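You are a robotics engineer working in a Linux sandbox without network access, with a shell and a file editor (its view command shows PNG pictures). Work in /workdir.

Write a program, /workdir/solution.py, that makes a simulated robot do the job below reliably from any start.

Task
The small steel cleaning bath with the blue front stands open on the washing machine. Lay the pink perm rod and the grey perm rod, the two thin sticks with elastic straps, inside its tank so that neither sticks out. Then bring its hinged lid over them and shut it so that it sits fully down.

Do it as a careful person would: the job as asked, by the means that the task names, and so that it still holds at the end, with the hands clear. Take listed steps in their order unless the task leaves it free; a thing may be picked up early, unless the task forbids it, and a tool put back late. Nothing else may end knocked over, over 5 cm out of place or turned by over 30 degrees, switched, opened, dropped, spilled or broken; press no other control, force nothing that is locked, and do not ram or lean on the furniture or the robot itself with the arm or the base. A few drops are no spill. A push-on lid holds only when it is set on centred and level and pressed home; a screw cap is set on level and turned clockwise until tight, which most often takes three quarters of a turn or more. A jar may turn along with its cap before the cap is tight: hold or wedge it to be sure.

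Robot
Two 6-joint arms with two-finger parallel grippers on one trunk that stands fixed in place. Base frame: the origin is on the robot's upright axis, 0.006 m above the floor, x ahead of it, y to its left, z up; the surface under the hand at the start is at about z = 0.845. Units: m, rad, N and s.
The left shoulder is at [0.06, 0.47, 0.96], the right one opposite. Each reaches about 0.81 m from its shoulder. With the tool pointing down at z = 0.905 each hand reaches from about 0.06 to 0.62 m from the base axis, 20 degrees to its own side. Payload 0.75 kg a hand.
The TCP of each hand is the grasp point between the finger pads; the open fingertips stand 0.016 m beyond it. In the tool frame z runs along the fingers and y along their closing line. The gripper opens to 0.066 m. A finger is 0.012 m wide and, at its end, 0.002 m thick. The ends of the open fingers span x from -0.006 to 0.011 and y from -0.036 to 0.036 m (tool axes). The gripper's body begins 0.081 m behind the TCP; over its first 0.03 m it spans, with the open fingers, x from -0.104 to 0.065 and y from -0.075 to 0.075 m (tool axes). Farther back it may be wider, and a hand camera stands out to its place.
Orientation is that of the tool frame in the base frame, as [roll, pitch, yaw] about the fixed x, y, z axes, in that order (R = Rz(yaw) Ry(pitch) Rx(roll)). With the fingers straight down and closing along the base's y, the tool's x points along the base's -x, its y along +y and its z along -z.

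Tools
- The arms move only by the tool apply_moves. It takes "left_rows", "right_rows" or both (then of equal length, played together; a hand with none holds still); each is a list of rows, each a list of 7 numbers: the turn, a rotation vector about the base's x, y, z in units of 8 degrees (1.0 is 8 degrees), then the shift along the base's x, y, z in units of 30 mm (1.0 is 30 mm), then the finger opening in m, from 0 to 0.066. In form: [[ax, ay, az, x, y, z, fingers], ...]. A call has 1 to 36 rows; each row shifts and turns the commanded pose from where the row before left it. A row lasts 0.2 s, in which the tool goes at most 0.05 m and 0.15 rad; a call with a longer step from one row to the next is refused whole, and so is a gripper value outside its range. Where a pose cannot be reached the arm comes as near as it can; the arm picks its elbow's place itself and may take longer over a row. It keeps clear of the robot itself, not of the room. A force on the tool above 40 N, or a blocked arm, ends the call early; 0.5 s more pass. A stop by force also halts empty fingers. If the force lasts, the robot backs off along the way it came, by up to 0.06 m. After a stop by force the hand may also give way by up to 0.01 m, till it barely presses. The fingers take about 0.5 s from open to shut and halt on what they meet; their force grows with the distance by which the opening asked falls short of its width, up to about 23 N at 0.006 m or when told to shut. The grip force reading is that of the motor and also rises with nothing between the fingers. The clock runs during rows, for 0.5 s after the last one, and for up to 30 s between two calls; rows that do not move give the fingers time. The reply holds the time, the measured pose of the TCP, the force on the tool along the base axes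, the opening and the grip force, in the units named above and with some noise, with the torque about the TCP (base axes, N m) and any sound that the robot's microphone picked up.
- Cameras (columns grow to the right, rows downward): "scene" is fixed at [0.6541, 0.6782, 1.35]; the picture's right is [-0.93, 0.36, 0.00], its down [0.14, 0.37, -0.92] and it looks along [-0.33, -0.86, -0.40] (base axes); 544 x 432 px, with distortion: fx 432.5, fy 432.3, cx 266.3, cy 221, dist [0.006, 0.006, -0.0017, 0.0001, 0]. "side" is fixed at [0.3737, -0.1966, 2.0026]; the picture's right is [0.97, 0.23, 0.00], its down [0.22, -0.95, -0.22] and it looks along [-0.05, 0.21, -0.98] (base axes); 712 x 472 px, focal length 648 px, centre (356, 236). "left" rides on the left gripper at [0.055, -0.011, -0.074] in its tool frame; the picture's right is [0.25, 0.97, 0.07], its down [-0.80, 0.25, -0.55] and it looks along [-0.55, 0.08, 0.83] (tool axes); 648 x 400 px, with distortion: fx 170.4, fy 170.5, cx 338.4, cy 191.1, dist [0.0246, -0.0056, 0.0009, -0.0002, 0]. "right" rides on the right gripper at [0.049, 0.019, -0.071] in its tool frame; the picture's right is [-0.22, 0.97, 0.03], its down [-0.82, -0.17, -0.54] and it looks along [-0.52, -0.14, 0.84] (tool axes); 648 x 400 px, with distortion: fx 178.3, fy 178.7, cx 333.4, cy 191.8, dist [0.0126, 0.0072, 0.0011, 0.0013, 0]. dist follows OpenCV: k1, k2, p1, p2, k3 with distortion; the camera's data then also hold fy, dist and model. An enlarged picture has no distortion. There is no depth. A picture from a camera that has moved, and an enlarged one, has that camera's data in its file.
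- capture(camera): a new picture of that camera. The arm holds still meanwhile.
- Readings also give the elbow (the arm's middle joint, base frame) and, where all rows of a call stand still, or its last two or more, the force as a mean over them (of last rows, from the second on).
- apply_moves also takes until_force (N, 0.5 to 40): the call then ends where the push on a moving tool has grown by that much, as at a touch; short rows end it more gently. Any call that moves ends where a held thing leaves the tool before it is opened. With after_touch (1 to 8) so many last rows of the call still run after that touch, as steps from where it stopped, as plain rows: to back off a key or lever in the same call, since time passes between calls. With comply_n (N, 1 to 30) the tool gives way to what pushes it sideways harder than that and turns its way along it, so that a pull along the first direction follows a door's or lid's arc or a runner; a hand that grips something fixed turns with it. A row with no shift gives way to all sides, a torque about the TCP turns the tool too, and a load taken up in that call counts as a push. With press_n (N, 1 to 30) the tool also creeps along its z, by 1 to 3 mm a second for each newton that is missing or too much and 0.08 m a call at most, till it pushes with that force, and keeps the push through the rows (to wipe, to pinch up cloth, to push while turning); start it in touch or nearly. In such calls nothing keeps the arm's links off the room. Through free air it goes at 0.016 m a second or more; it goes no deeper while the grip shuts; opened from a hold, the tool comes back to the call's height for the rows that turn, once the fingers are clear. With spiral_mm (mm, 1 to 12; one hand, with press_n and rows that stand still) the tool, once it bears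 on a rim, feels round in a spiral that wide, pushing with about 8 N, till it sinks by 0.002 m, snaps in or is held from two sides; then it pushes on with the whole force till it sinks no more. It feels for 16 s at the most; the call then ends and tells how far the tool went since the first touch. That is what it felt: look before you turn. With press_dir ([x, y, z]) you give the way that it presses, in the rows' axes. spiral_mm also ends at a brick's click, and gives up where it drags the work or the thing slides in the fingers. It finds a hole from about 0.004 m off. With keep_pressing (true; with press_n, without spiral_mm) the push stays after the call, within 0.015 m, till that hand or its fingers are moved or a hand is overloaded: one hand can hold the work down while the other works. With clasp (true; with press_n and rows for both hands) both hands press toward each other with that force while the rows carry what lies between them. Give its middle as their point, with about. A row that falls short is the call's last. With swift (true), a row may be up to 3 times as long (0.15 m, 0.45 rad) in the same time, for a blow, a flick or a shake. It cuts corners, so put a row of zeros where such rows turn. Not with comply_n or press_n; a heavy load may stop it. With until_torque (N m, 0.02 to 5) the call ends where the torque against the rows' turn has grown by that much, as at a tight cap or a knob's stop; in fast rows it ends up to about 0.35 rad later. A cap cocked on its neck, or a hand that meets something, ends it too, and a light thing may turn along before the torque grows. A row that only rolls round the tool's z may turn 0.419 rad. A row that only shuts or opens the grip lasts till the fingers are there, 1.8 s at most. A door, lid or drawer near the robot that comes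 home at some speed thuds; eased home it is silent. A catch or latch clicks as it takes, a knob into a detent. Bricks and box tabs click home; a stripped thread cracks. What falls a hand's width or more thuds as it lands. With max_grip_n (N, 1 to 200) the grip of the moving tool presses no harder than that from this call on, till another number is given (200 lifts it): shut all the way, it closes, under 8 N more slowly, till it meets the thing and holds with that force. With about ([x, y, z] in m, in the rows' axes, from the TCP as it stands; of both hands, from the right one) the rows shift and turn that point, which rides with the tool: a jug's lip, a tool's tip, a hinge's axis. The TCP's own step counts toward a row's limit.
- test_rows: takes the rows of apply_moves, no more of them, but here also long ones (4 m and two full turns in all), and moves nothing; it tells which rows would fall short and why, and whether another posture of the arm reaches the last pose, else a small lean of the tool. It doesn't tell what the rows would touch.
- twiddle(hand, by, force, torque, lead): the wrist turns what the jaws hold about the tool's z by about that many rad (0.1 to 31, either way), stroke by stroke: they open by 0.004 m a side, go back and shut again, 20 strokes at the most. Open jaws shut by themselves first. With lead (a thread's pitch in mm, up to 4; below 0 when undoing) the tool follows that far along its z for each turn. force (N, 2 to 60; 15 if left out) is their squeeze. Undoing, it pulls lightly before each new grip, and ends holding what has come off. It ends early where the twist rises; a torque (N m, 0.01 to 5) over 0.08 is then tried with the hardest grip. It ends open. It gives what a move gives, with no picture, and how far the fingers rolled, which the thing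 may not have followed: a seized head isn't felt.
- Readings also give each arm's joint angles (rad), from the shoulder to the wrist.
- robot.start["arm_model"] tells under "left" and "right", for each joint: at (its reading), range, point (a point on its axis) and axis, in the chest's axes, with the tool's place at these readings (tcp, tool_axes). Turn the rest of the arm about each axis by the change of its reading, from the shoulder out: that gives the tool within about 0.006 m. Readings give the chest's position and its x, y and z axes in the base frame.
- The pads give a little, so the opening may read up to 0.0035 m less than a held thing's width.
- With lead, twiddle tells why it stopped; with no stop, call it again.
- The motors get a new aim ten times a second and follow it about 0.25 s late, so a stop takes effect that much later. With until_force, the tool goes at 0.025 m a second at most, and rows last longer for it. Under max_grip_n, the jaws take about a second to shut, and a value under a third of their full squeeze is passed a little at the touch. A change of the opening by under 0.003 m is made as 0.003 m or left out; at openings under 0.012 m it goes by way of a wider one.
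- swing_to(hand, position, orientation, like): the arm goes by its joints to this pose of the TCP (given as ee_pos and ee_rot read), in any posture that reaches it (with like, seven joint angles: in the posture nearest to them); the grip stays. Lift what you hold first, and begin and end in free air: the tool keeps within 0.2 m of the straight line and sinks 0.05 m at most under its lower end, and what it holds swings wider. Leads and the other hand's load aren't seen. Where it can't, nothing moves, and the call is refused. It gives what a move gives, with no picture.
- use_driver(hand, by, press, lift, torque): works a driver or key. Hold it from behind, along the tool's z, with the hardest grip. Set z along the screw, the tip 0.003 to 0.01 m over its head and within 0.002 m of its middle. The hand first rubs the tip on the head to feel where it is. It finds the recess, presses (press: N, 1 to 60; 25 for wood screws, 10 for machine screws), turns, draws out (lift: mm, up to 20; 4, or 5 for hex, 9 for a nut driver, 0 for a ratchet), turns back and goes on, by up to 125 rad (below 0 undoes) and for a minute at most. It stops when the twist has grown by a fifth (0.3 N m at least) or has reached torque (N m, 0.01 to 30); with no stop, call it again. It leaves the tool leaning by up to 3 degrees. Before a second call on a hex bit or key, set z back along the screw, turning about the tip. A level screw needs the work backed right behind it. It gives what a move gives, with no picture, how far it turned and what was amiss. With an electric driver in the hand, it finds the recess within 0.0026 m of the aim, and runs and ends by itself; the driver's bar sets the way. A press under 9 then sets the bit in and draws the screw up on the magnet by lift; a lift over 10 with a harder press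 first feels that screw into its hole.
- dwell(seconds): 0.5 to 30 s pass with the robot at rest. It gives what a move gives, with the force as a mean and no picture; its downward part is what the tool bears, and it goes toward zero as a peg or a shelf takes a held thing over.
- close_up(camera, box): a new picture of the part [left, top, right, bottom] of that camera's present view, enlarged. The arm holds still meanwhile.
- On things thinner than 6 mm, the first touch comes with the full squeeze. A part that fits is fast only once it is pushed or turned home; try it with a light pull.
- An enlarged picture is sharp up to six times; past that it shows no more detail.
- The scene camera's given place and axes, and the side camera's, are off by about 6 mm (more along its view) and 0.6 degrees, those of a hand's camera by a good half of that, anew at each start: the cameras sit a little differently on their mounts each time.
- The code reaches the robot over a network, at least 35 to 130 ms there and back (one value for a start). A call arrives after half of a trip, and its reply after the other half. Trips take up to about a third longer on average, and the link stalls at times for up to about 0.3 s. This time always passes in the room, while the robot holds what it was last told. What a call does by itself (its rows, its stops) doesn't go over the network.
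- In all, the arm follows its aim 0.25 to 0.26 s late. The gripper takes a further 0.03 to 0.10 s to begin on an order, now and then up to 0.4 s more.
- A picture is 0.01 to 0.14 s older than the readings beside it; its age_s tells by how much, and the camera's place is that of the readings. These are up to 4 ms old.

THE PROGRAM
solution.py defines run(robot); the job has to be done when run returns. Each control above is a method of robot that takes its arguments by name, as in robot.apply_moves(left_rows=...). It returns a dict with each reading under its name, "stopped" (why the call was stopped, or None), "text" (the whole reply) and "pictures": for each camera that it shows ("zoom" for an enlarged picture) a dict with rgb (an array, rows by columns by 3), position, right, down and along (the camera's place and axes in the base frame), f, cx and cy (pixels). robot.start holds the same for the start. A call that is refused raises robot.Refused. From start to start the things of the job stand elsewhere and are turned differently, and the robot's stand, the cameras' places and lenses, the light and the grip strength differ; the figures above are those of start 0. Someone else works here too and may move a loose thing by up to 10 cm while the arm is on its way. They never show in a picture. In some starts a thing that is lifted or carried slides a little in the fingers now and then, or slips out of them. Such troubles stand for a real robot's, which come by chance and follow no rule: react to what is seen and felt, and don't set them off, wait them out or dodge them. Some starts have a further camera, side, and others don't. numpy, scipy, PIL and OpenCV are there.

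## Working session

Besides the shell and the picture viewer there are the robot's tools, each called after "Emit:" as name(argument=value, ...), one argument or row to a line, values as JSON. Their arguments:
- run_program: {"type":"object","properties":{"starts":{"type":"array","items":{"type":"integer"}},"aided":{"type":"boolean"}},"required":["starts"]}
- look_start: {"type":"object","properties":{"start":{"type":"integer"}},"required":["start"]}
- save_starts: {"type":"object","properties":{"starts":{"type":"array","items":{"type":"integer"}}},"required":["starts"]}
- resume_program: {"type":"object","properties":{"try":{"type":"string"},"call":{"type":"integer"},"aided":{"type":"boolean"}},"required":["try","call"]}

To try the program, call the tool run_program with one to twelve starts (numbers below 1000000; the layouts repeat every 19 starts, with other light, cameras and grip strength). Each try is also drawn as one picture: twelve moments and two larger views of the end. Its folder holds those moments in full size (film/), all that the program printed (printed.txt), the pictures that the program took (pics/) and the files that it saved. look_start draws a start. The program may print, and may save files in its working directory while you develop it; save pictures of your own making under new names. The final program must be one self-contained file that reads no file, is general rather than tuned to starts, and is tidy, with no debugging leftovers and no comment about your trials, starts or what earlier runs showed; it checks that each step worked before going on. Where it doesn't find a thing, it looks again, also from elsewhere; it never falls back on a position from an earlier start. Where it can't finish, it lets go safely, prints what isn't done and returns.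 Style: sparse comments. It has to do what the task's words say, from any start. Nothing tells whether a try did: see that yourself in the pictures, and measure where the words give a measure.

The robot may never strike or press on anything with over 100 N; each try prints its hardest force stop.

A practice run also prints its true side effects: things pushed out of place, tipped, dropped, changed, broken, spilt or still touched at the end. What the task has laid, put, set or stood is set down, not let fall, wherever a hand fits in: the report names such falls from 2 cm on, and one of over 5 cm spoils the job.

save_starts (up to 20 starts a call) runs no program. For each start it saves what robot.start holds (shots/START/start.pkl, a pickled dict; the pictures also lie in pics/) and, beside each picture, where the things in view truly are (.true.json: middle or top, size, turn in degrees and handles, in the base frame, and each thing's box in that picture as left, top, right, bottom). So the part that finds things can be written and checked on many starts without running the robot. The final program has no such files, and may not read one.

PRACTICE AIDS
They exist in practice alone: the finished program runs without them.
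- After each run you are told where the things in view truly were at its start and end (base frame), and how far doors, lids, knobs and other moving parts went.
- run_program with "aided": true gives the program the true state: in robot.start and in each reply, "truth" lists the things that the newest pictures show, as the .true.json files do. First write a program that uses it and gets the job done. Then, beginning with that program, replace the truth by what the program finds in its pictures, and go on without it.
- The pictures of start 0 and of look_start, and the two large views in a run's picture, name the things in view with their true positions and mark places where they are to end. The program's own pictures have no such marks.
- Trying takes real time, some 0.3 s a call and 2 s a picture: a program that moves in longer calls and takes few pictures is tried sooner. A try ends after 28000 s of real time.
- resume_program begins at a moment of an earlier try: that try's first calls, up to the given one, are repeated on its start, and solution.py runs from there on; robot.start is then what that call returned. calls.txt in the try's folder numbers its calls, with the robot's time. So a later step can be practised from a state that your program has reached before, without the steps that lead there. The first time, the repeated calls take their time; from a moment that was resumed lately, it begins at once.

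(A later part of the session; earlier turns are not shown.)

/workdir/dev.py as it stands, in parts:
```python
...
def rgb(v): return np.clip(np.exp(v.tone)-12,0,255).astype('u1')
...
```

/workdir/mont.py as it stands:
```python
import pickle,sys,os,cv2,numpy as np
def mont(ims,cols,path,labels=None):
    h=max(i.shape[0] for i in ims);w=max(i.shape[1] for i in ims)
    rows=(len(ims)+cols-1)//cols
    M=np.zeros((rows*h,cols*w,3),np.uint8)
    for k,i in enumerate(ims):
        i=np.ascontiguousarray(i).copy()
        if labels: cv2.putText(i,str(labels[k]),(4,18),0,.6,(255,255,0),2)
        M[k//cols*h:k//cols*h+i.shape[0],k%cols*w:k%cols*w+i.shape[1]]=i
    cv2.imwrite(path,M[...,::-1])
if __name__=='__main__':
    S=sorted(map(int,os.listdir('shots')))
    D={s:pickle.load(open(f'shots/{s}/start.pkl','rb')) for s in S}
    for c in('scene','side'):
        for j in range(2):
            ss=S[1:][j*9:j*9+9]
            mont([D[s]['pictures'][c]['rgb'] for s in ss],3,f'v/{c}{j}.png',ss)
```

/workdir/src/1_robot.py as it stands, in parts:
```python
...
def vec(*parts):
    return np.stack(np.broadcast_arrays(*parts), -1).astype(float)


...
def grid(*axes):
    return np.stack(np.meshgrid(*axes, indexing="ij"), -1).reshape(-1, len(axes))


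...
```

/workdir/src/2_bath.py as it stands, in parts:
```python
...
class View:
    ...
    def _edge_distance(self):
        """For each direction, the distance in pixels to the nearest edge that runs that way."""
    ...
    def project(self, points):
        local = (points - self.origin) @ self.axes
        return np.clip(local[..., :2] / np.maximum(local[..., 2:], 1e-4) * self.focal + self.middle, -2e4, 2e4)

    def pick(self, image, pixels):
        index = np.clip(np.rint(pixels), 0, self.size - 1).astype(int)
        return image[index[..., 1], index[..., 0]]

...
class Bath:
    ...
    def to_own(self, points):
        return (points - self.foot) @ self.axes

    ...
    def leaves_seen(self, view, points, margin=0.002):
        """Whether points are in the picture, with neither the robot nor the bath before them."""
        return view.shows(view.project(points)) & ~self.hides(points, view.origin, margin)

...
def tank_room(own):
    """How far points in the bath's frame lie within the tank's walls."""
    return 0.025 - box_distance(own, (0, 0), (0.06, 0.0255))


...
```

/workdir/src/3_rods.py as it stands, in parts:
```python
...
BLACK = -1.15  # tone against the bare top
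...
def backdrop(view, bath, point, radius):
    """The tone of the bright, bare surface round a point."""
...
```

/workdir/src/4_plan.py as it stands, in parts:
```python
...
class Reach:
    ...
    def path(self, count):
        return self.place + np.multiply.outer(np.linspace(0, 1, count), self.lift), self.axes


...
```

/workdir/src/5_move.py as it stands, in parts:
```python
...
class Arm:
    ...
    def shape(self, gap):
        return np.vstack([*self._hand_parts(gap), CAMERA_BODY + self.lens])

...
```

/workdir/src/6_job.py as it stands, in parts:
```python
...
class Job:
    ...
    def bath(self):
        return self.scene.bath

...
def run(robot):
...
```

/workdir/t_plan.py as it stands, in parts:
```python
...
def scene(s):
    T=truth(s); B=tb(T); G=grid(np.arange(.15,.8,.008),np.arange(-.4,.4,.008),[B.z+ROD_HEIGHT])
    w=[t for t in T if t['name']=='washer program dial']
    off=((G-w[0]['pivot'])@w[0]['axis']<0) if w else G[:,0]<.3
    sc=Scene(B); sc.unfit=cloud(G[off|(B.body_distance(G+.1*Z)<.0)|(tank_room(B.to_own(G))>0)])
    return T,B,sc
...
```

View /workdir/v/a.png

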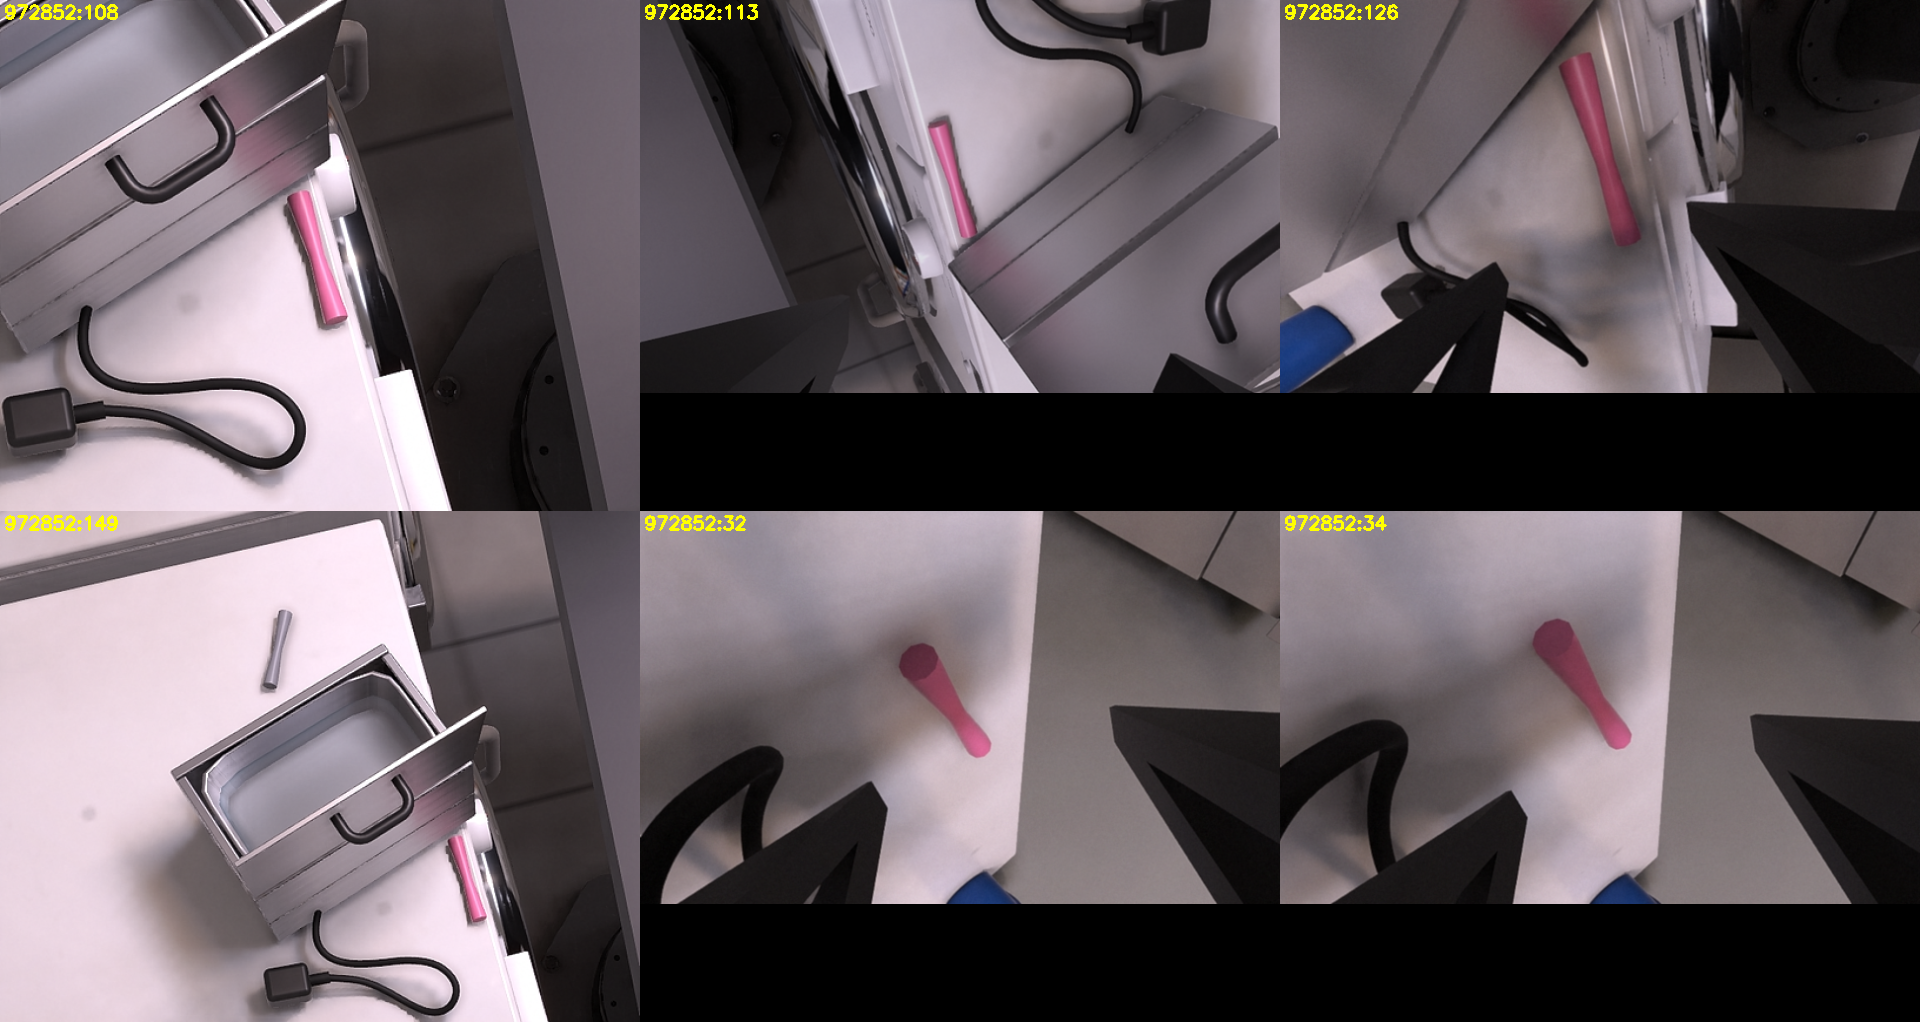

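```bash
cd /workdir; ls exp; sed -n 84,122p src/1_robot.py; sed -n 127,220p src/2_bath.py
```

```text
base.py
brief.py
crops.py
e1.py
e2.py
e3.py
e_err.py
e_lid.py
e_lid2.py
e_model.py
e_move.py
e_moved.py
e_neg.py
e_rod.py
e_track.py
ed.py
err.pkl
fault.py
fp.py
lag.pkl
lag.py
lag2.py
lag3.py
lag4.py
miss.py
mk_err.py
mkset.py
model.pkl
prof.py
rec.py
replay.py
rod2.py
see.py
src_010
src_012
src_017
src_old
t_place.py
trace.py
wrap.py
def box_distance(points, centre, half):
    return corner_distance(*[np.abs(points[..., k] - centre[k]) - half[k] for k in range(len(half))])


def crowding(room, least, plenty):
    """A cost: 0 with plenty of room, 1 with the least that will do, rising steeply below that."""
    lack = np.maximum(plenty - room, 0) / (plenty - least)
    return np.where(lack < 1, lack ** 2, 15 * lack - 14)


def minimise(cost, bounds, size=50, rounds=50):
    """Differential evolution: the lowest cost within bounds and its parameters."""
    dice = np.random.default_rng(0)
    low, high = np.transpose(bounds)
    pool = dice.uniform(low, high, (20 * size, len(low)))
    costs = np.concatenate([cost(*part.T) for part in np.split(pool, 20)])
    pool, costs = pool[costs.argsort()[:size]], np.sort(costs)[:size]
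    for k in range(rounds):
        leaders = pool[dice.choice(costs.argsort()[:max(5, size - 2 * k)], size)]
        first, second = pool[dice.integers(size, size=(2, size))]
        trials = pool + dice.uniform(0.2, 0.8, (size, 1)) * (leaders - pool + first - second)
        nudged = pool + dice.normal(size=pool.shape) * (high - low) * 0.06 * (1 - k / rounds)
        trials = np.clip(np.where(dice.random((size, 1)) < 0.3 + k / rounds, trials, nudged), low, high)
        trial_costs = cost(*trials.T)
        better = trial_costs < costs
        pool[better], costs[better] = trials[better], trial_costs[better]
    return costs.min(), pool[costs.argmin()]


def peaks(places, scores, spacing, count):
    """Indices of the best scores whose places lie at least spacing apart."""
    scores, found = np.array(scores, float), []
    while len(found) < count and np.isfinite(scores).any():
        found.append(int(scores.argmax()))
        scores[(np.abs(places - places[found[-1]]) < spacing).all(1)] = -np.inf
    return found


# ---------------------------------------------------------------- the robot's shape and joints
class Bath:
    """Own frame: origin under the middle, y toward the hinge. The lid's frame is the same when shut."""
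    x: float
    y: float
    z: float
    yaw: float
    lid: float

    @property
    def numbers(self):
        return np.array([self.x, self.y, self.z, self.yaw, self.lid])

    @property
    def foot(self):
        return self.numbers[:3]

    @property
    def top(self):
        return self.foot + RIM * Z

    @property
    def axes(self):
        return about(Z, self.yaw)

    def to_base(self, points):
        return self.foot + np.asarray(points) @ self.axes.T

    def to_own(self, points):
        return (points - self.foot) @ self.axes

    def own_edges(self, eye=None):
        """Edge points and their strokes, with the handle's outline if it is known from where it is seen."""
        swing = about(X, -self.lid).T
        parts = [BODY_EDGES, (HINGE + LID_EDGES[0] @ swing, LID_EDGES[1] @ swing)]
        if eye is not None:
            points, strokes = HINGE + HANDLE_LINE[0] @ swing, HANDLE_LINE[1] @ swing
            flank = HANDLE_RADIUS * unit(np.cross(strokes, points - self.to_own(eye)))
            parts += [(points + flank, strokes), (points - flank, strokes)]
        return np.concatenate(parts, axis=1)

    def shift_from(self, other):
        return norm(self.to_base(self.own_edges()[0]) - other.to_base(other.own_edges()[0])).max()

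    def hides_own(self, points, eye, margin=-0.0007):
        """Whether the body or the lid lies between the eye and points, all in the bath's frame."""
        def crosses(start, end, centre, half):
            ends = [(np.add(centre, side * np.array(half)) - start) / (end - start + 1e-12) for side in (-1, 1)]
            enter = reduce(np.maximum, np.moveaxis(np.minimum(*ends), -1, 0))
            leave = reduce(np.minimum, np.moveaxis(np.maximum(*ends), -1, 0))
            return (enter < leave) & (leave > 0) & (enter < 1)

        swing, sight = about(X, -self.lid), eye - points
        at_rim = points + scaled((RIM - points[..., 2]) / np.maximum(sight[..., 2], 1e-6), sight)
        through_opening = (tank_room(points) > 0) & (tank_room(at_rim) > margin)
        return (crosses(points, eye, Z * RIM / 2, np.add((HALF_LENGTH, HALF_WIDTH, RIM / 2), margin)) & ~through_opening
                | crosses((points - HINGE) @ swing, (eye - HINGE) @ swing, LID_MIDDLE, LID_HALF + margin))

    def hides(self, points, eye, margin=0.0):
        return self.hides_own(self.to_own(points), self.to_own(eye), margin)

    def leaves_seen(self, view, points, margin=0.002):
        """Whether points are in the picture, with neither the robot nor the bath before them."""
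        return view.shows(view.project(points)) & ~self.hides(points, view.origin, margin)

    def edges_in(self, view):
        """Pixels of the edge points, their strokes in pixels and which of them can be seen."""
        points, strokes = self.own_edges(view.origin)
        pixels = view.project(self.to_base(points))
        seen = view.shows(pixels) & ~self.hides_own(points, self.to_own(view.origin))
        return pixels, 10 * (view.project(self.to_base(points + strokes / 10)) - pixels), seen

    def body_distance(self, points):
        own = self.to_own(points)
        wall = np.maximum(box_distance(own, (0, 0), (HALF_LENGTH, HALF_WIDTH)), tank_room(own))
        return np.minimum(corner_distance(wall, own[..., 2] - RIM), norm(own - TIMER) - 0.024)

    def lid_distance(self, points, angle=None):
        own = (self.to_own(points) - HINGE) @ about(-X, self.lid if angle is None else angle)
        return np.minimum(box_distance(own, LID_MIDDLE, LID_HALF + 0.001),
                          box_distance(own, (0, -0.107, 0.013), (0.03, 0.005, 0.014)))


def tank_room(own):
    """How far points in the bath's frame lie within the tank's walls."""
    return 0.025 - box_distance(own, (0, 0), (0.06, 0.0255))


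LIKELY_BATH = Bath(0.45, 0.0, SURFACE, 0.0, np.radians(96))  # the middle of the search
ANY_BATH = np.array([1.0, 1.0, 0.008, 1e3, 0.15])  # doubt in x, y, z, yaw and lid
SHIFTED_BATH = np.array([0.05, 0.05, 1e-4, 0.3, 0.1])
SAME_BATH = np.array([0.004, 0.004, 3e-4, 0.03, 0.04])
KNOWN_BATH = np.array([1e-4, 1e-4, 1e-4, 1e-4, 0.02])
```

```bash
cd /workdir
cat exp/replay.py; cat exp/ed.py; cat summ.py; ls runs | cut -c1-3 | uniq -c; du -sh runs
```

```text
import sys; sys.path.insert(0,'/workdir')
from dev import *
import dev
L=load(sys.argv[1]); stop=int(sys.argv[2])
class Done(BaseException): pass
class R:
    Refused=ValueError
    def __init__(s): s.start=L[0][2]; s.n=0
    def __getattr__(s,name):
        def f(**k):
            s.n+=1
            if s.n>=min(stop,len(L)): raise Done
            assert L[s.n][0]==name,(s.n,name)
            return L[s.n][2]
        return f
r=R(); J=[]
oi=Job.__init__
def ini(s,rb): oi(s,rb); J.append(s)
Job.__init__=ini
op=Arm._play
def play(a,aims,pace):
    op(a,aims,pace); j=J[0]
    if j.scene:
        P=posed(*a.true_pose,a.shape(a.gap)); b=j.bath; db,dl=b.body_distance(P),b.lid_distance(P)
        if min(db.min(),dl.min())<.04: print(r.n,a.name[0],sys._getframe(2).f_code.co_name,'own',np.round(b.to_own(a.true_pose[0])*1e3),'lead',np.round((a.aim[0]-a.pose[0])@b.axes*1e3),'dq',np.round(np.degrees(a.model.solve(*a.aim)-a.model.solve(*a.pose)),1),'body %.0f'%(db.min()*1e3),np.round(a.shape(a.gap)[db.argmin()]*1e3),'lid %.0f'%(dl.min()*1e3),np.round(a.shape(a.gap)[dl.argmin()]*1e3),flush=True)
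Arm._play=play
np.set_printoptions(formatter={'float':lambda x:'%g'%x})
try: run(r)
except Done: pass
def sub(path,*pairs):
    s=open(path).read()
    for a,b in pairs:
        assert s.count(a)==1,(path,a,s.count(a))
        s=s.replace(a,b)
    open(path,'w').write(s)
def between(path,a,b):
    s=open(path).read(); i=s.index(a); return s[i:s.index(b,i)] if b else s[i:]
P1,P2,P3,P4,P5,P6=sorted(__import__('glob').glob('/workdir/src/*.py'))
import pickle,json,glob,sys,os
import numpy as np
np.set_printoptions(precision=3,suppress=True)
def truth(s):
    T={}
    for f in glob.glob(f'shots/{s}/pics/*.true.json'):
        for t in json.load(open(f))['things']:
            T[(t['name'],tuple(t['centre']))]=t
    return list(T.values())
if __name__=='__main__':
  for s in (sys.argv[1:] or sorted(map(int,os.listdir('shots')))):
    d=pickle.load(open(f'shots/{s}/start.pkl','rb'))
    print('==',s,'L',d['left_ee_pos'],'R',d['right_ee_pos'])
    for c in ('scene','side'):
        if c in d['pictures']:
            p=d['pictures'][c];print('  ',c,p['position'],p['along'],p['f'],p['rgb'].shape)
    for t in sorted(truth(s),key=lambda t:t['name']):
        if 'dial' in t['name'] or 'dryer' in t['name'] or 'cord' in t['name'] or 'timer' in t['name']: continue
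        print('     ',{k:v for k,v in t.items() if k not in('box','moves','shut_open')})
      1 002
      1 003
      3 004
      2 007
      2 008
      6 009
      2 010
      6 011
      6 012
     12 013
      6 014
      6 015
      4 016
     12 018
     12 019
      1 020
9.3G	runs
```

```bash
cd /workdir; export OMP_NUM_THREADS=1 OPENBLAS_NUM_THREADS=1; cat > exp/relay_dump.py <<'E'
# replays a dev run with the code as it was (exp/src_017) and stores the state at each plan_transfer
import sys,glob,pickle,os; sys.path.insert(0,'/workdir')
exec(''.join(open(f).read() for f in sorted(glob.glob('/workdir/exp/src_017/*.py'))))
def load(d):
    f=open(f'/workdir/runs/{d}/rec.pkl','rb'); L=[]
    while True:
        try: L.append(pickle.load(f))
        except EOFError: return L
L=load(sys.argv[1]); stop=int(sys.argv[2])
class Done(BaseException): pass
class R:
    Refused=ValueError
    def __init__(s): s.start=L[0][2]; s.n=0
    def __getattr__(s,name):
        if name.startswith('__'): raise AttributeError(name)
        def f(**k):
            s.n+=1
            if s.n>=min(stop,len(L)) or L[s.n][0]!=name: print('end at',s.n); raise Done
            return L[s.n][2]
        return f
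r=R()
oc=Job.choose_transfer
def ch(j,rod):
    os.makedirs('/workdir/states',exist_ok=True)
    for v in j.overviews.values(): v.edge_distance=None
    rd={k:v for k,v in j.rig.readings.items() if k!='pictures'}; j.rig.readings=rd
    pickle.dump((j,rod),open(f'/workdir/states/{sys.argv[1]}_{r.n}.pkl','wb'))
    p=oc(j,rod); print(sys.argv[1],r.n,rod.colour,np.round(rod.middle,3),p.arm.name,p.into_tank,'cost %.1f'%p.cost,np.round(p.middle,3),flush=True); return p
Job.choose_transfer=ch
try: run(r)
except Done: pass
E
time python exp/relay_dump.py 020_start972852 125; ls -la states; df -h /workdir | tail -1
```

```text
020_start972852 26 pink [0.395 0.214 0.85 ] right True cost 16.7 [ 0.425 -0.017  0.939]
Setback: the pink rod is not between the fingers
020_start972852 65 pink [0.394 0.223 0.851] left False cost 17.2 [0.315 0.038 0.851]
020_start972852 119 pink [0.316 0.033 0.851] right True cost 4.8 [ 0.401 -0.03   0.939]
end at 125
total 77572
drwxr-xr-x  2 agent agent     4096 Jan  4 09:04 .
drwxr-xr-x 13 agent agent     4096 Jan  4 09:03 ..
-rw-r--r--  1 agent agent 26452498 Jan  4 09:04 020_start972852_119.pkl
-rw-r--r--  1 agent agent 26482565 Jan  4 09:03 020_start972852_26.pkl
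-rw-r--r--  1 agent agent 26481307 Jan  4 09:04 020_start972852_65.pkl
/dev/vda        252G   12G   70G  14% /
real	1m27.614s
user	1m26.790s
sys	0m0.837s
```

```bash
cd /workdir; cat > exp/see_unfit.py <<'E'
import sys; sys.path.insert(0,'/workdir')
from dev import *
class R: pass
I=[];Lb=[]
def rect(v,b):
    xs=np.arange(0.85,0.15,-0.002); ys=np.arange(0.4,-0.4,-0.002)
    P=vec(xs[:,None],ys[None,:],b.z)
    im=cv2.remap(rgb(v),v.project(P).astype('f4'),None,cv2.INTER_LINEAR)
    seen=b.leaves_seen(v,P,0.008)
    odd=np.abs(v.pick(v.tone,v.project(P))-backdrop(v,b,b.foot,0.17)).max(-1)>0.5
    o=im.astype(float); o[~seen]=o[~seen]*.5+(0,0,100); o[seen&odd]=o[seen&odd]*.6+(100,0,0)
    return o.astype('u1')
for f in sys.argv[1:]:
    j,rod=pickle.load(open(f,'rb'))
    for n,v in j.overviews.items(): I.append(rect(v,j.bath)); Lb.append(n)
    m=np.full_like(I[-1],255)
    for p in j.scene.unfit.data: cv2.circle(m,(int((0.4-p[1])/.002),int((0.85-p[0])/.002)),1,(0,0,0),-1)
    I.append(m);Lb.append('unfit')
mont(I,5,'/workdir/v/a.png',Lb)
E
python exp/see_unfit.py states/020_start972852_26.pkl states/020_start972852_65.pkl
```

```text
(no output)
```

View /workdir/v/a.png

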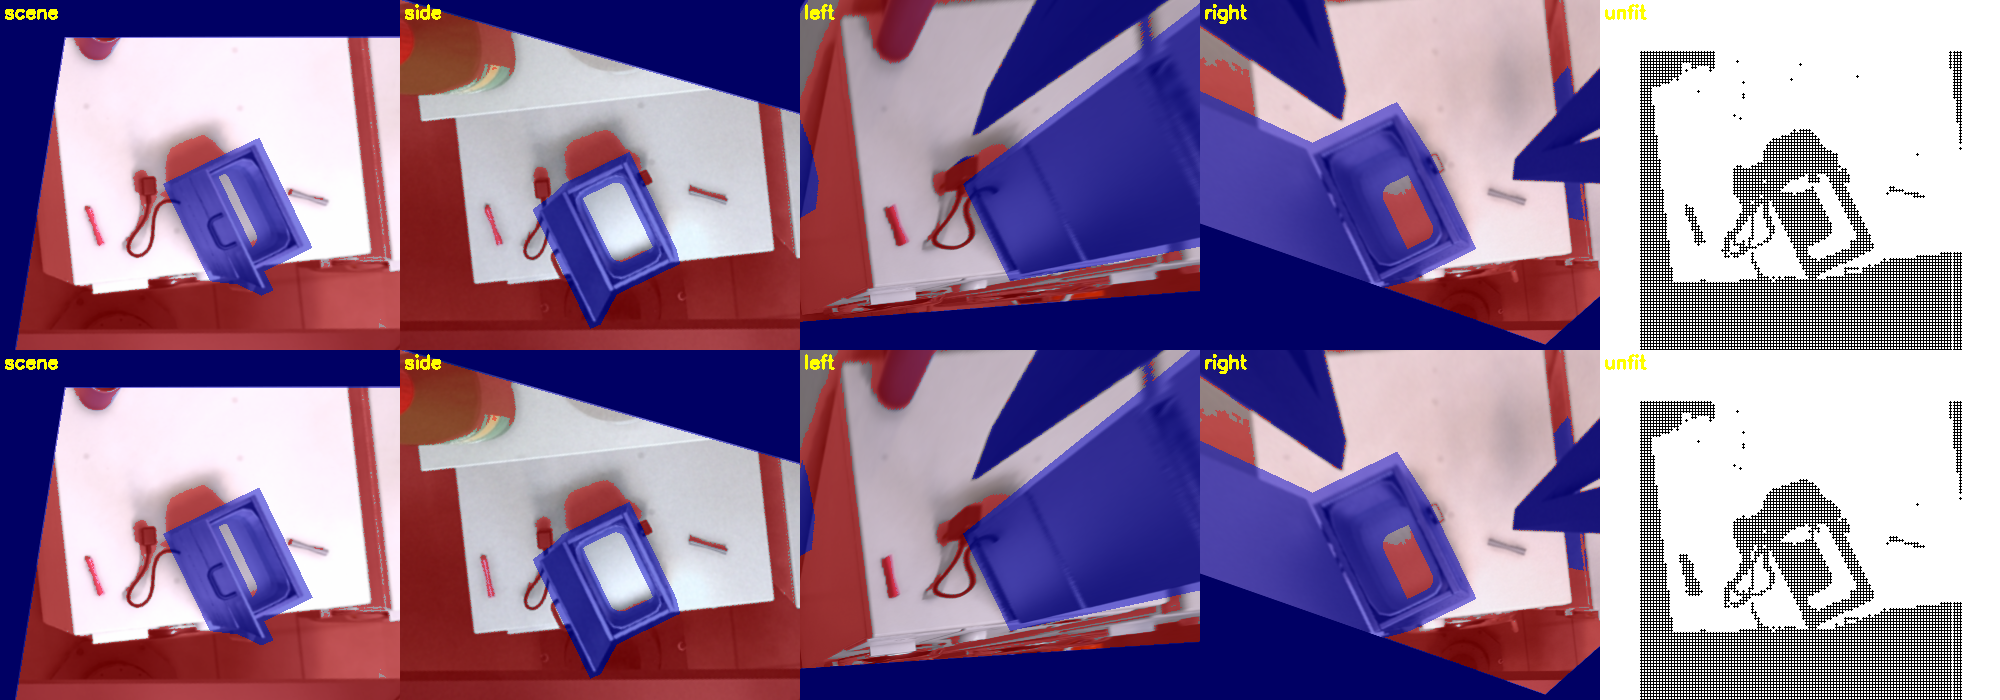

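```bash
cd /workdir; export OMP_NUM_THREADS=1 OPENBLAS_NUM_THREADS=1; sed -i "s#'/workdir/exp/src_017/\*.py'#'/workdir/exp/'+os.environ.get('SRC','src_017')+'/*.py'#" exp/relay_dump.py
grep -h "drop left" runs/01[2368]*/log.txt | awk '{print $5}' | sort -g | tr '\n' ' '; echo; grep -h " touch " runs/01[2368]*/log.txt | awk '{print $4}' | sort -g | tr '\n' ' '
(ls runs | grep ^018 | xargs -P2 -I{} python exp/relay_dump.py {} 50 2>&1) | tail -40
```

```text
-0.003548 -0.00338 -0.003248 -0.003198 -0.003015 -0.002844 -0.002648 -0.002479 -0.002168 -0.002075 -0.001955 -0.001878 -0.001804 -0.001676 -0.001666 -0.001573 -0.001519 -0.001352 -0.001295 -0.001075 -0.001035 -0.0009582 -0.000942 -0.0007965 -0.000699 -0.0006982 -0.0006777 -0.0006303 -0.0006232 -0.0005998 -0.0005618 -0.0004599 -0.0004131 -0.0003785 -0.0003675 -0.0003011 -0.0002809 -0.0002674 -0.0002642 -0.0001897 -0.0001856 -0.0001766 -0.0001599 -0.0001546 -0.0001451 -9.57e-05 -8.8e-05 -6.285e-05 -2.165e-05 4.769e-05 0.0001002 0.0001229 0.0001626 0.0001788 0.0002028 0.0002393 0.0003565 0.0003568 0.0003576 0.000406 0.0004393 0.0004975 0.0005046 0.0007508 0.0007725 0.0007845 0.0008501 0.0008564 0.0008945 0.0009255 0.0009331 0.0009335 0.001013 0.001039 0.002091 0.002207 0.003115 0.004108 0.00852 
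-0.008578 -0.00821 -0.006732 -0.005588 -0.005418 -0.005251 -0.004713 -0.00468 -0.004585 -0.004472 -0.004405 -0.004107 -0.004087 -0.004013 -0.00392 -0.003742 -0.003731 -0.003445 -0.003405 -0.003391 -0.003003 -0.002991 -0.002982 -0.002616 -0.002448 -0.002315 -0.002259 -0.002152 -0.002036 -0.00193 -0.001851 -0.001385 -0.001326 -0.001303 -0.001239 -0.001174 -0.001024 -0.0008315 -0.0006376 -0.0004875 0.0001816 0.0003429 0.0009004 0.0009768 0.0009901 0.001091 0.001112 0.001162 0.001271 0.001395 0.001665 0.001709 0.002097 0.002348 0.002352 0.002353 0.002849 0.002941 0.003043 0.003283 0.003389 0.0034 0.003563 0.003723 0.003856 0.004194 0.004362 0.004464 0.004628 0.004851 0.004998 0.005191 0.00564 0.005828 0.005895 0.006057 0.006311 0.006728 0.008004 018_start177658 28 pink [ 0.572 -0.19   0.85 ] right True cost 3.4 [0.53  0.039 0.939]
end at 50
018_start13615 28 pink [0.373 0.279 0.855] left False cost 2.5 [0.381 0.057 0.855]
end at 50
018_start335028 28 pink [ 0.485 -0.166  0.856] right True cost 1.3 [0.413 0.01  0.945]
end at 50
018_start341353 33 pink [0.53  0.176 0.858] left True cost 2.8 [0.385 0.083 0.946]
end at 50
018_start435639 24 pink [ 0.376 -0.205  0.856] right True cost 2.6 [0.495 0.028 0.944]
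end at 50
018_start466729 32 pink [0.599 0.179 0.864] left True cost 4.2 [0.453 0.021 0.953]
end at 50
018_start475314 29 pink [0.648 0.201 0.86 ] left True cost 6.6 [0.448 0.004 0.949]
018_start591014 29 pink [0.539 0.149 0.853] left True cost 1.3 [0.376 0.003 0.941]
end at 50
end at 50
018_start600947 31 pink [0.399 0.294 0.851] left True cost 0.6 [0.427 0.11  0.94 ]
end at 50
018_start658962 29 pink [ 0.507 -0.122  0.862] right False cost 3.4 [0.375 0.103 0.862]
end at 50
018_start829887 21 pink [ 0.389 -0.318  0.854] right True cost 0.7 [ 0.346 -0.009  0.943]
end at 50
018_start818770 32 pink [0.43  0.17  0.858] left False cost 5.0 [ 0.383 -0.119  0.858]
end at 50
```

```bash
cd /workdir; export OMP_NUM_THREADS=1 OPENBLAS_NUM_THREADS=1; (ls runs | grep "^01[356]" | xargs -P2 -I{} python exp/relay_dump.py {} 40 2>&1) | tail -60
```

```text
end at 8
Setback: the left arm was stopped: it does not follow its aim
end at 8
end at 16
end at 20
end at 8
013_start446527 23 pink [ 0.57  -0.189  0.856] right True cost 5.1 [0.522 0.014 0.944]
Setback: the right arm was stopped: it does not follow its aim
end at 25
end at 8
end at 8
Setback: the right arm was stopped: it does not follow its aim
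end at 21
end at 8
end at 12
end at 20
end at 8
end at 18
end at 18
Setback: the left arm was stopped: it does not follow its aim
end at 8
015_start60223 17 pink [ 0.386 -0.157  0.854] right True cost 2.1 [0.407 0.072 0.942]
end at 11
Setback: the right arm was stopped: it does not follow its aim
end at 19
016_start117287 23 pink [0.539 0.161 0.85 ] left True cost 1.3 [0.376 0.015 0.938]
end at 27
016_start187933 27 pink [ 0.505 -0.116  0.857] right True cost 4.0 [0.538 0.035 0.946]
end at 31
016_start90294 18 pink [0.462 0.252 0.863] left True cost 0.5 [0.421 0.027 0.952]
016_start667374 30 pink [0.533 0.177 0.851] left True cost 2.4 [0.375 0.081 0.939]
end at 22
Setback: something is in the way of the left hand
end at 34
```

```bash
cd /workdir; export OMP_NUM_THREADS=1 OPENBLAS_NUM_THREADS=1; ls shots | wc -l; ls states | wc -l; sed -n 1,20p src/1_robot.py
cat > exp/unfit2.py <<'E'
import sys; sys.path.insert(0,'/workdir')
from dev import *
from scipy import ndimage
class R: pass
def old_unfit(views, bath):
    points = grid(np.arange(0.15, 0.75, 0.006), np.arange(-0.32, 0.32, 0.006), [bath.z])
    bare, marked = np.zeros((2, len(points)), bool)
    for view in views:
        pixels = view.project(points)
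        seen = bath.leaves_seen(view, points, 0.008)
        odd = np.abs(view.pick(view.tone, pixels) - backdrop(view, bath, bath.foot, 0.17)).max(-1) > 0.5
        bare, marked = bare | seen, marked | seen & odd
    return points[marked | ~bare]
def new_unfit(views, bath):
    points = vec(*np.ogrid[0.15:0.8:0.006, -0.45:0.45:0.006], bath.z)
    shown, dim, marked = np.zeros((3, *points.shape[:2]), bool)
    for view in views:
        seen = ndimage.minimum_filter(bath.leaves_seen(view, points, 0.004), 3)
        tones = view.pick(view.tone, view.project(points)) - backdrop(view, bath, bath.foot, 0.17)
        odd = seen & (np.abs(tones).max(-1) > 0.5)
        sharp = ndimage.morphological_gradient(tones[..., 1], 3) > 0.4
        shown, dim, marked = shown | seen, dim | odd, marked | odd & (sharp | (tones.min(-1) < BLACK))
    patches, _ = ndimage.label(shown & ~marked & (tank_room(bath.to_own(points)) < 0))
    return points[(patches == 0) | (ndimage.mean(dim, patches, patches) > 0.5)]
def rect(v,b):
    xs=np.arange(0.8,0.2,-0.0025); ys=np.arange(0.4,-0.4,-0.0025)
    return cv2.remap(rgb(v),v.project(vec(xs[:,None],ys[None,:],b.z)).astype('f4'),None,cv2.INTER_LINEAR)
def panel(views,b):
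    im=np.mean([rect(v,b) for v in views[:1]],0)
    for f,col in((old_unfit,0),(new_unfit,2)):
        m=np.zeros(im.shape[:2],'u1')
        for p in f(views,b): x,y=int((0.4-p[1])/.0025),int((0.8-p[0])/.0025); cv2.rectangle(m,(x-1,y-1),(x+1,y+1),1,-1)
        im[m>0]*=.6; im[...,col]+=m*100
    return im.clip(0,255).astype('u1')
if __name__=='__main__':
  I=[];Lb=[]
  for f in sorted(glob.glob('/workdir/states/*')):
    j,rod=pickle.load(open(f,'rb')); I.append(panel(list(j.overviews.values()),j.bath)); Lb.append(f.split('start')[1][:-4])
  mont(I,6,'/workdir/v/a.png',Lb)
E
python exp/unfit2.py
```

```text
56
21
"""Lay both perm rods in the cleaning bath and shut its lid."""
import copy
import itertools
from dataclasses import dataclass, replace
from functools import reduce

import cv2
import numpy as np
from scipy.interpolate import RegularGridInterpolator
from scipy.optimize import least_squares
from scipy.spatial import cKDTree
from scipy.spatial.transform import Rotation

X, Y, Z = np.eye(3)
WIDE_OPEN = 0.066
TIP = np.array([0.003, 0.0, 0.016])  # middle of the fingertips, tool frame
SURFACE = 0.85  # rough height of the work top
WORK_AREA = ((0.2, 0.9), (-0.5, 0.5))
```

View /workdir/v/a.png

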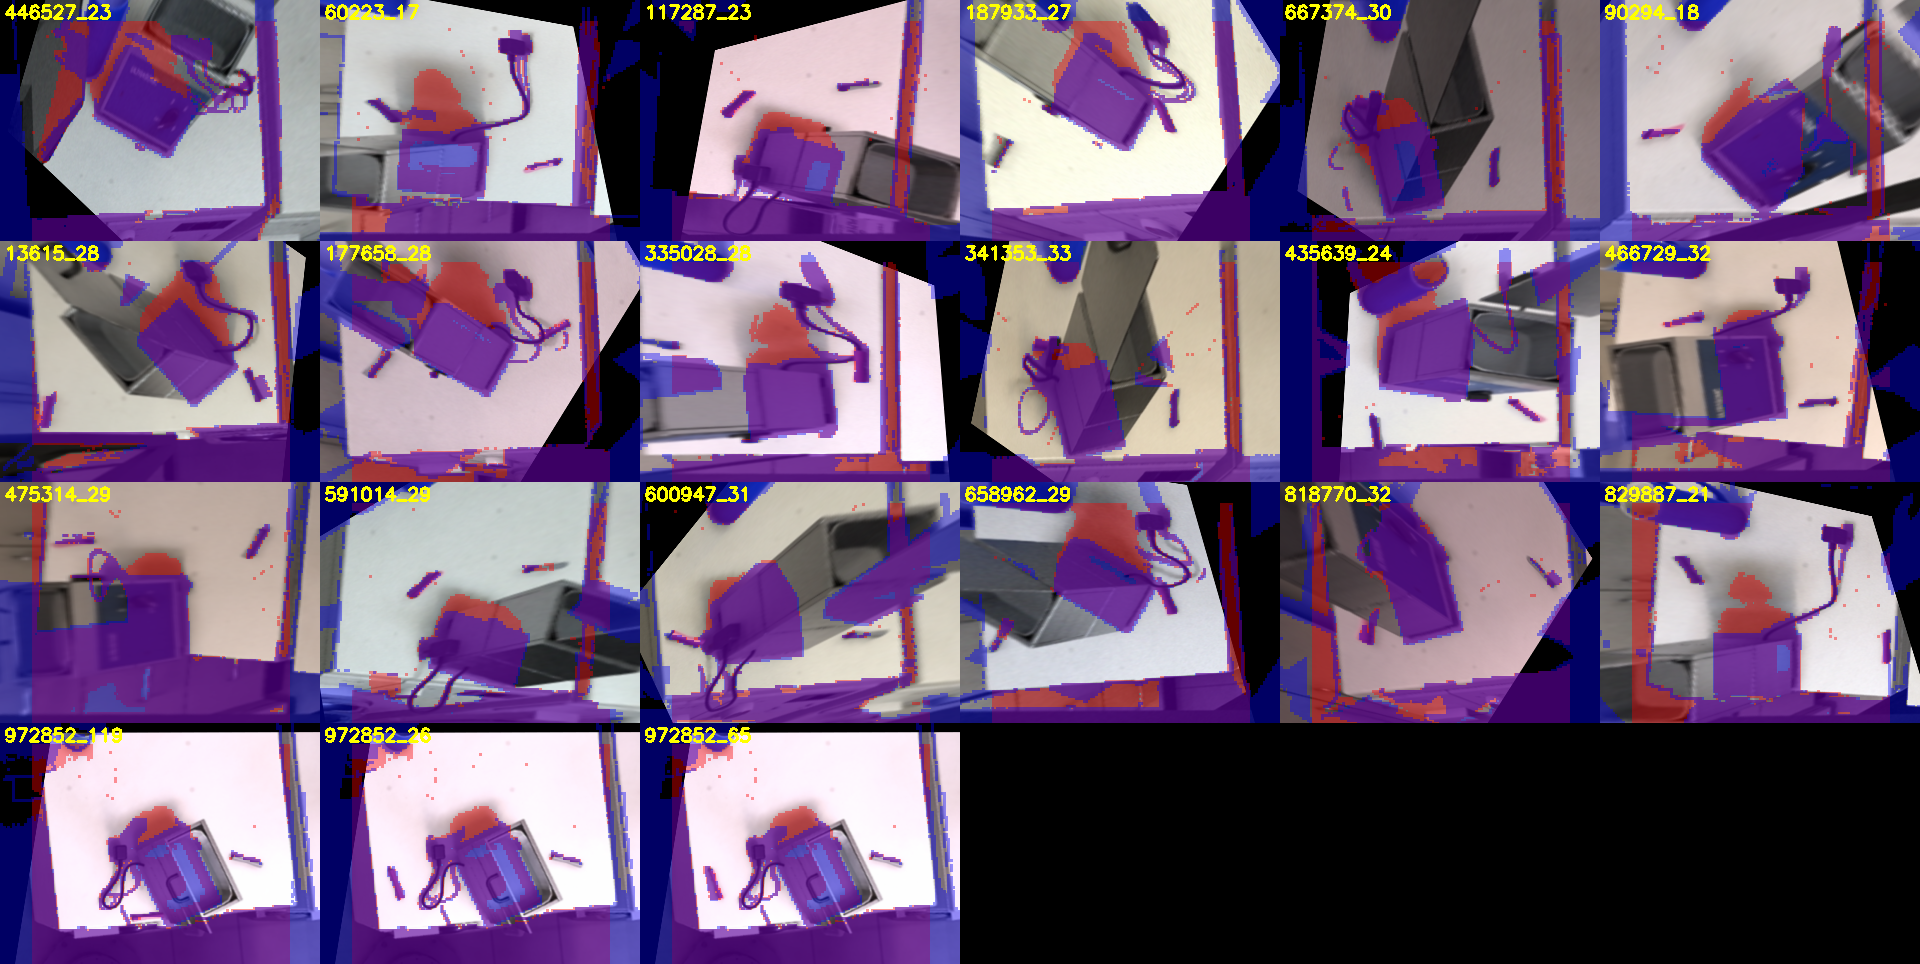

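```bash
cd /workdir; export OMP_NUM_THREADS=1 OPENBLAS_NUM_THREADS=1; cat > exp/edge_look.py <<'E'
import sys; sys.path.insert(0,'/workdir')
from dev import *
class R: pass
I=[];Lb=[]
for s in sys.argv[1:]:
    j,rod=pickle.load(open(glob.glob(f'/workdir/states/*{s}*')[0],'rb'))
    for n,v in list(j.overviews.items())[:3]:
        b=j.bath; xs=np.arange(0.55,0.15,-0.00125); ys=np.arange(0.4,-0.4,-0.00125); P=vec(xs[:,None],ys[None,:],b.z)
        px=v.project(P).astype('f4'); im=cv2.remap(rgb(v),px,None,cv2.INTER_LINEAR)
        e=cv2.remap(v._edge_distance().min(0),px,None,cv2.INTER_LINEAR,borderValue=9)<.7
        im[e]=im[e]*.5+(0,127,0)
        I.append(im);Lb.append(s+n)
mont(I,3,'/workdir/v/a.png',Lb)
E
python exp/edge_look.py 591014 341353 658962 177658 187933
```

```text
(no output)
```

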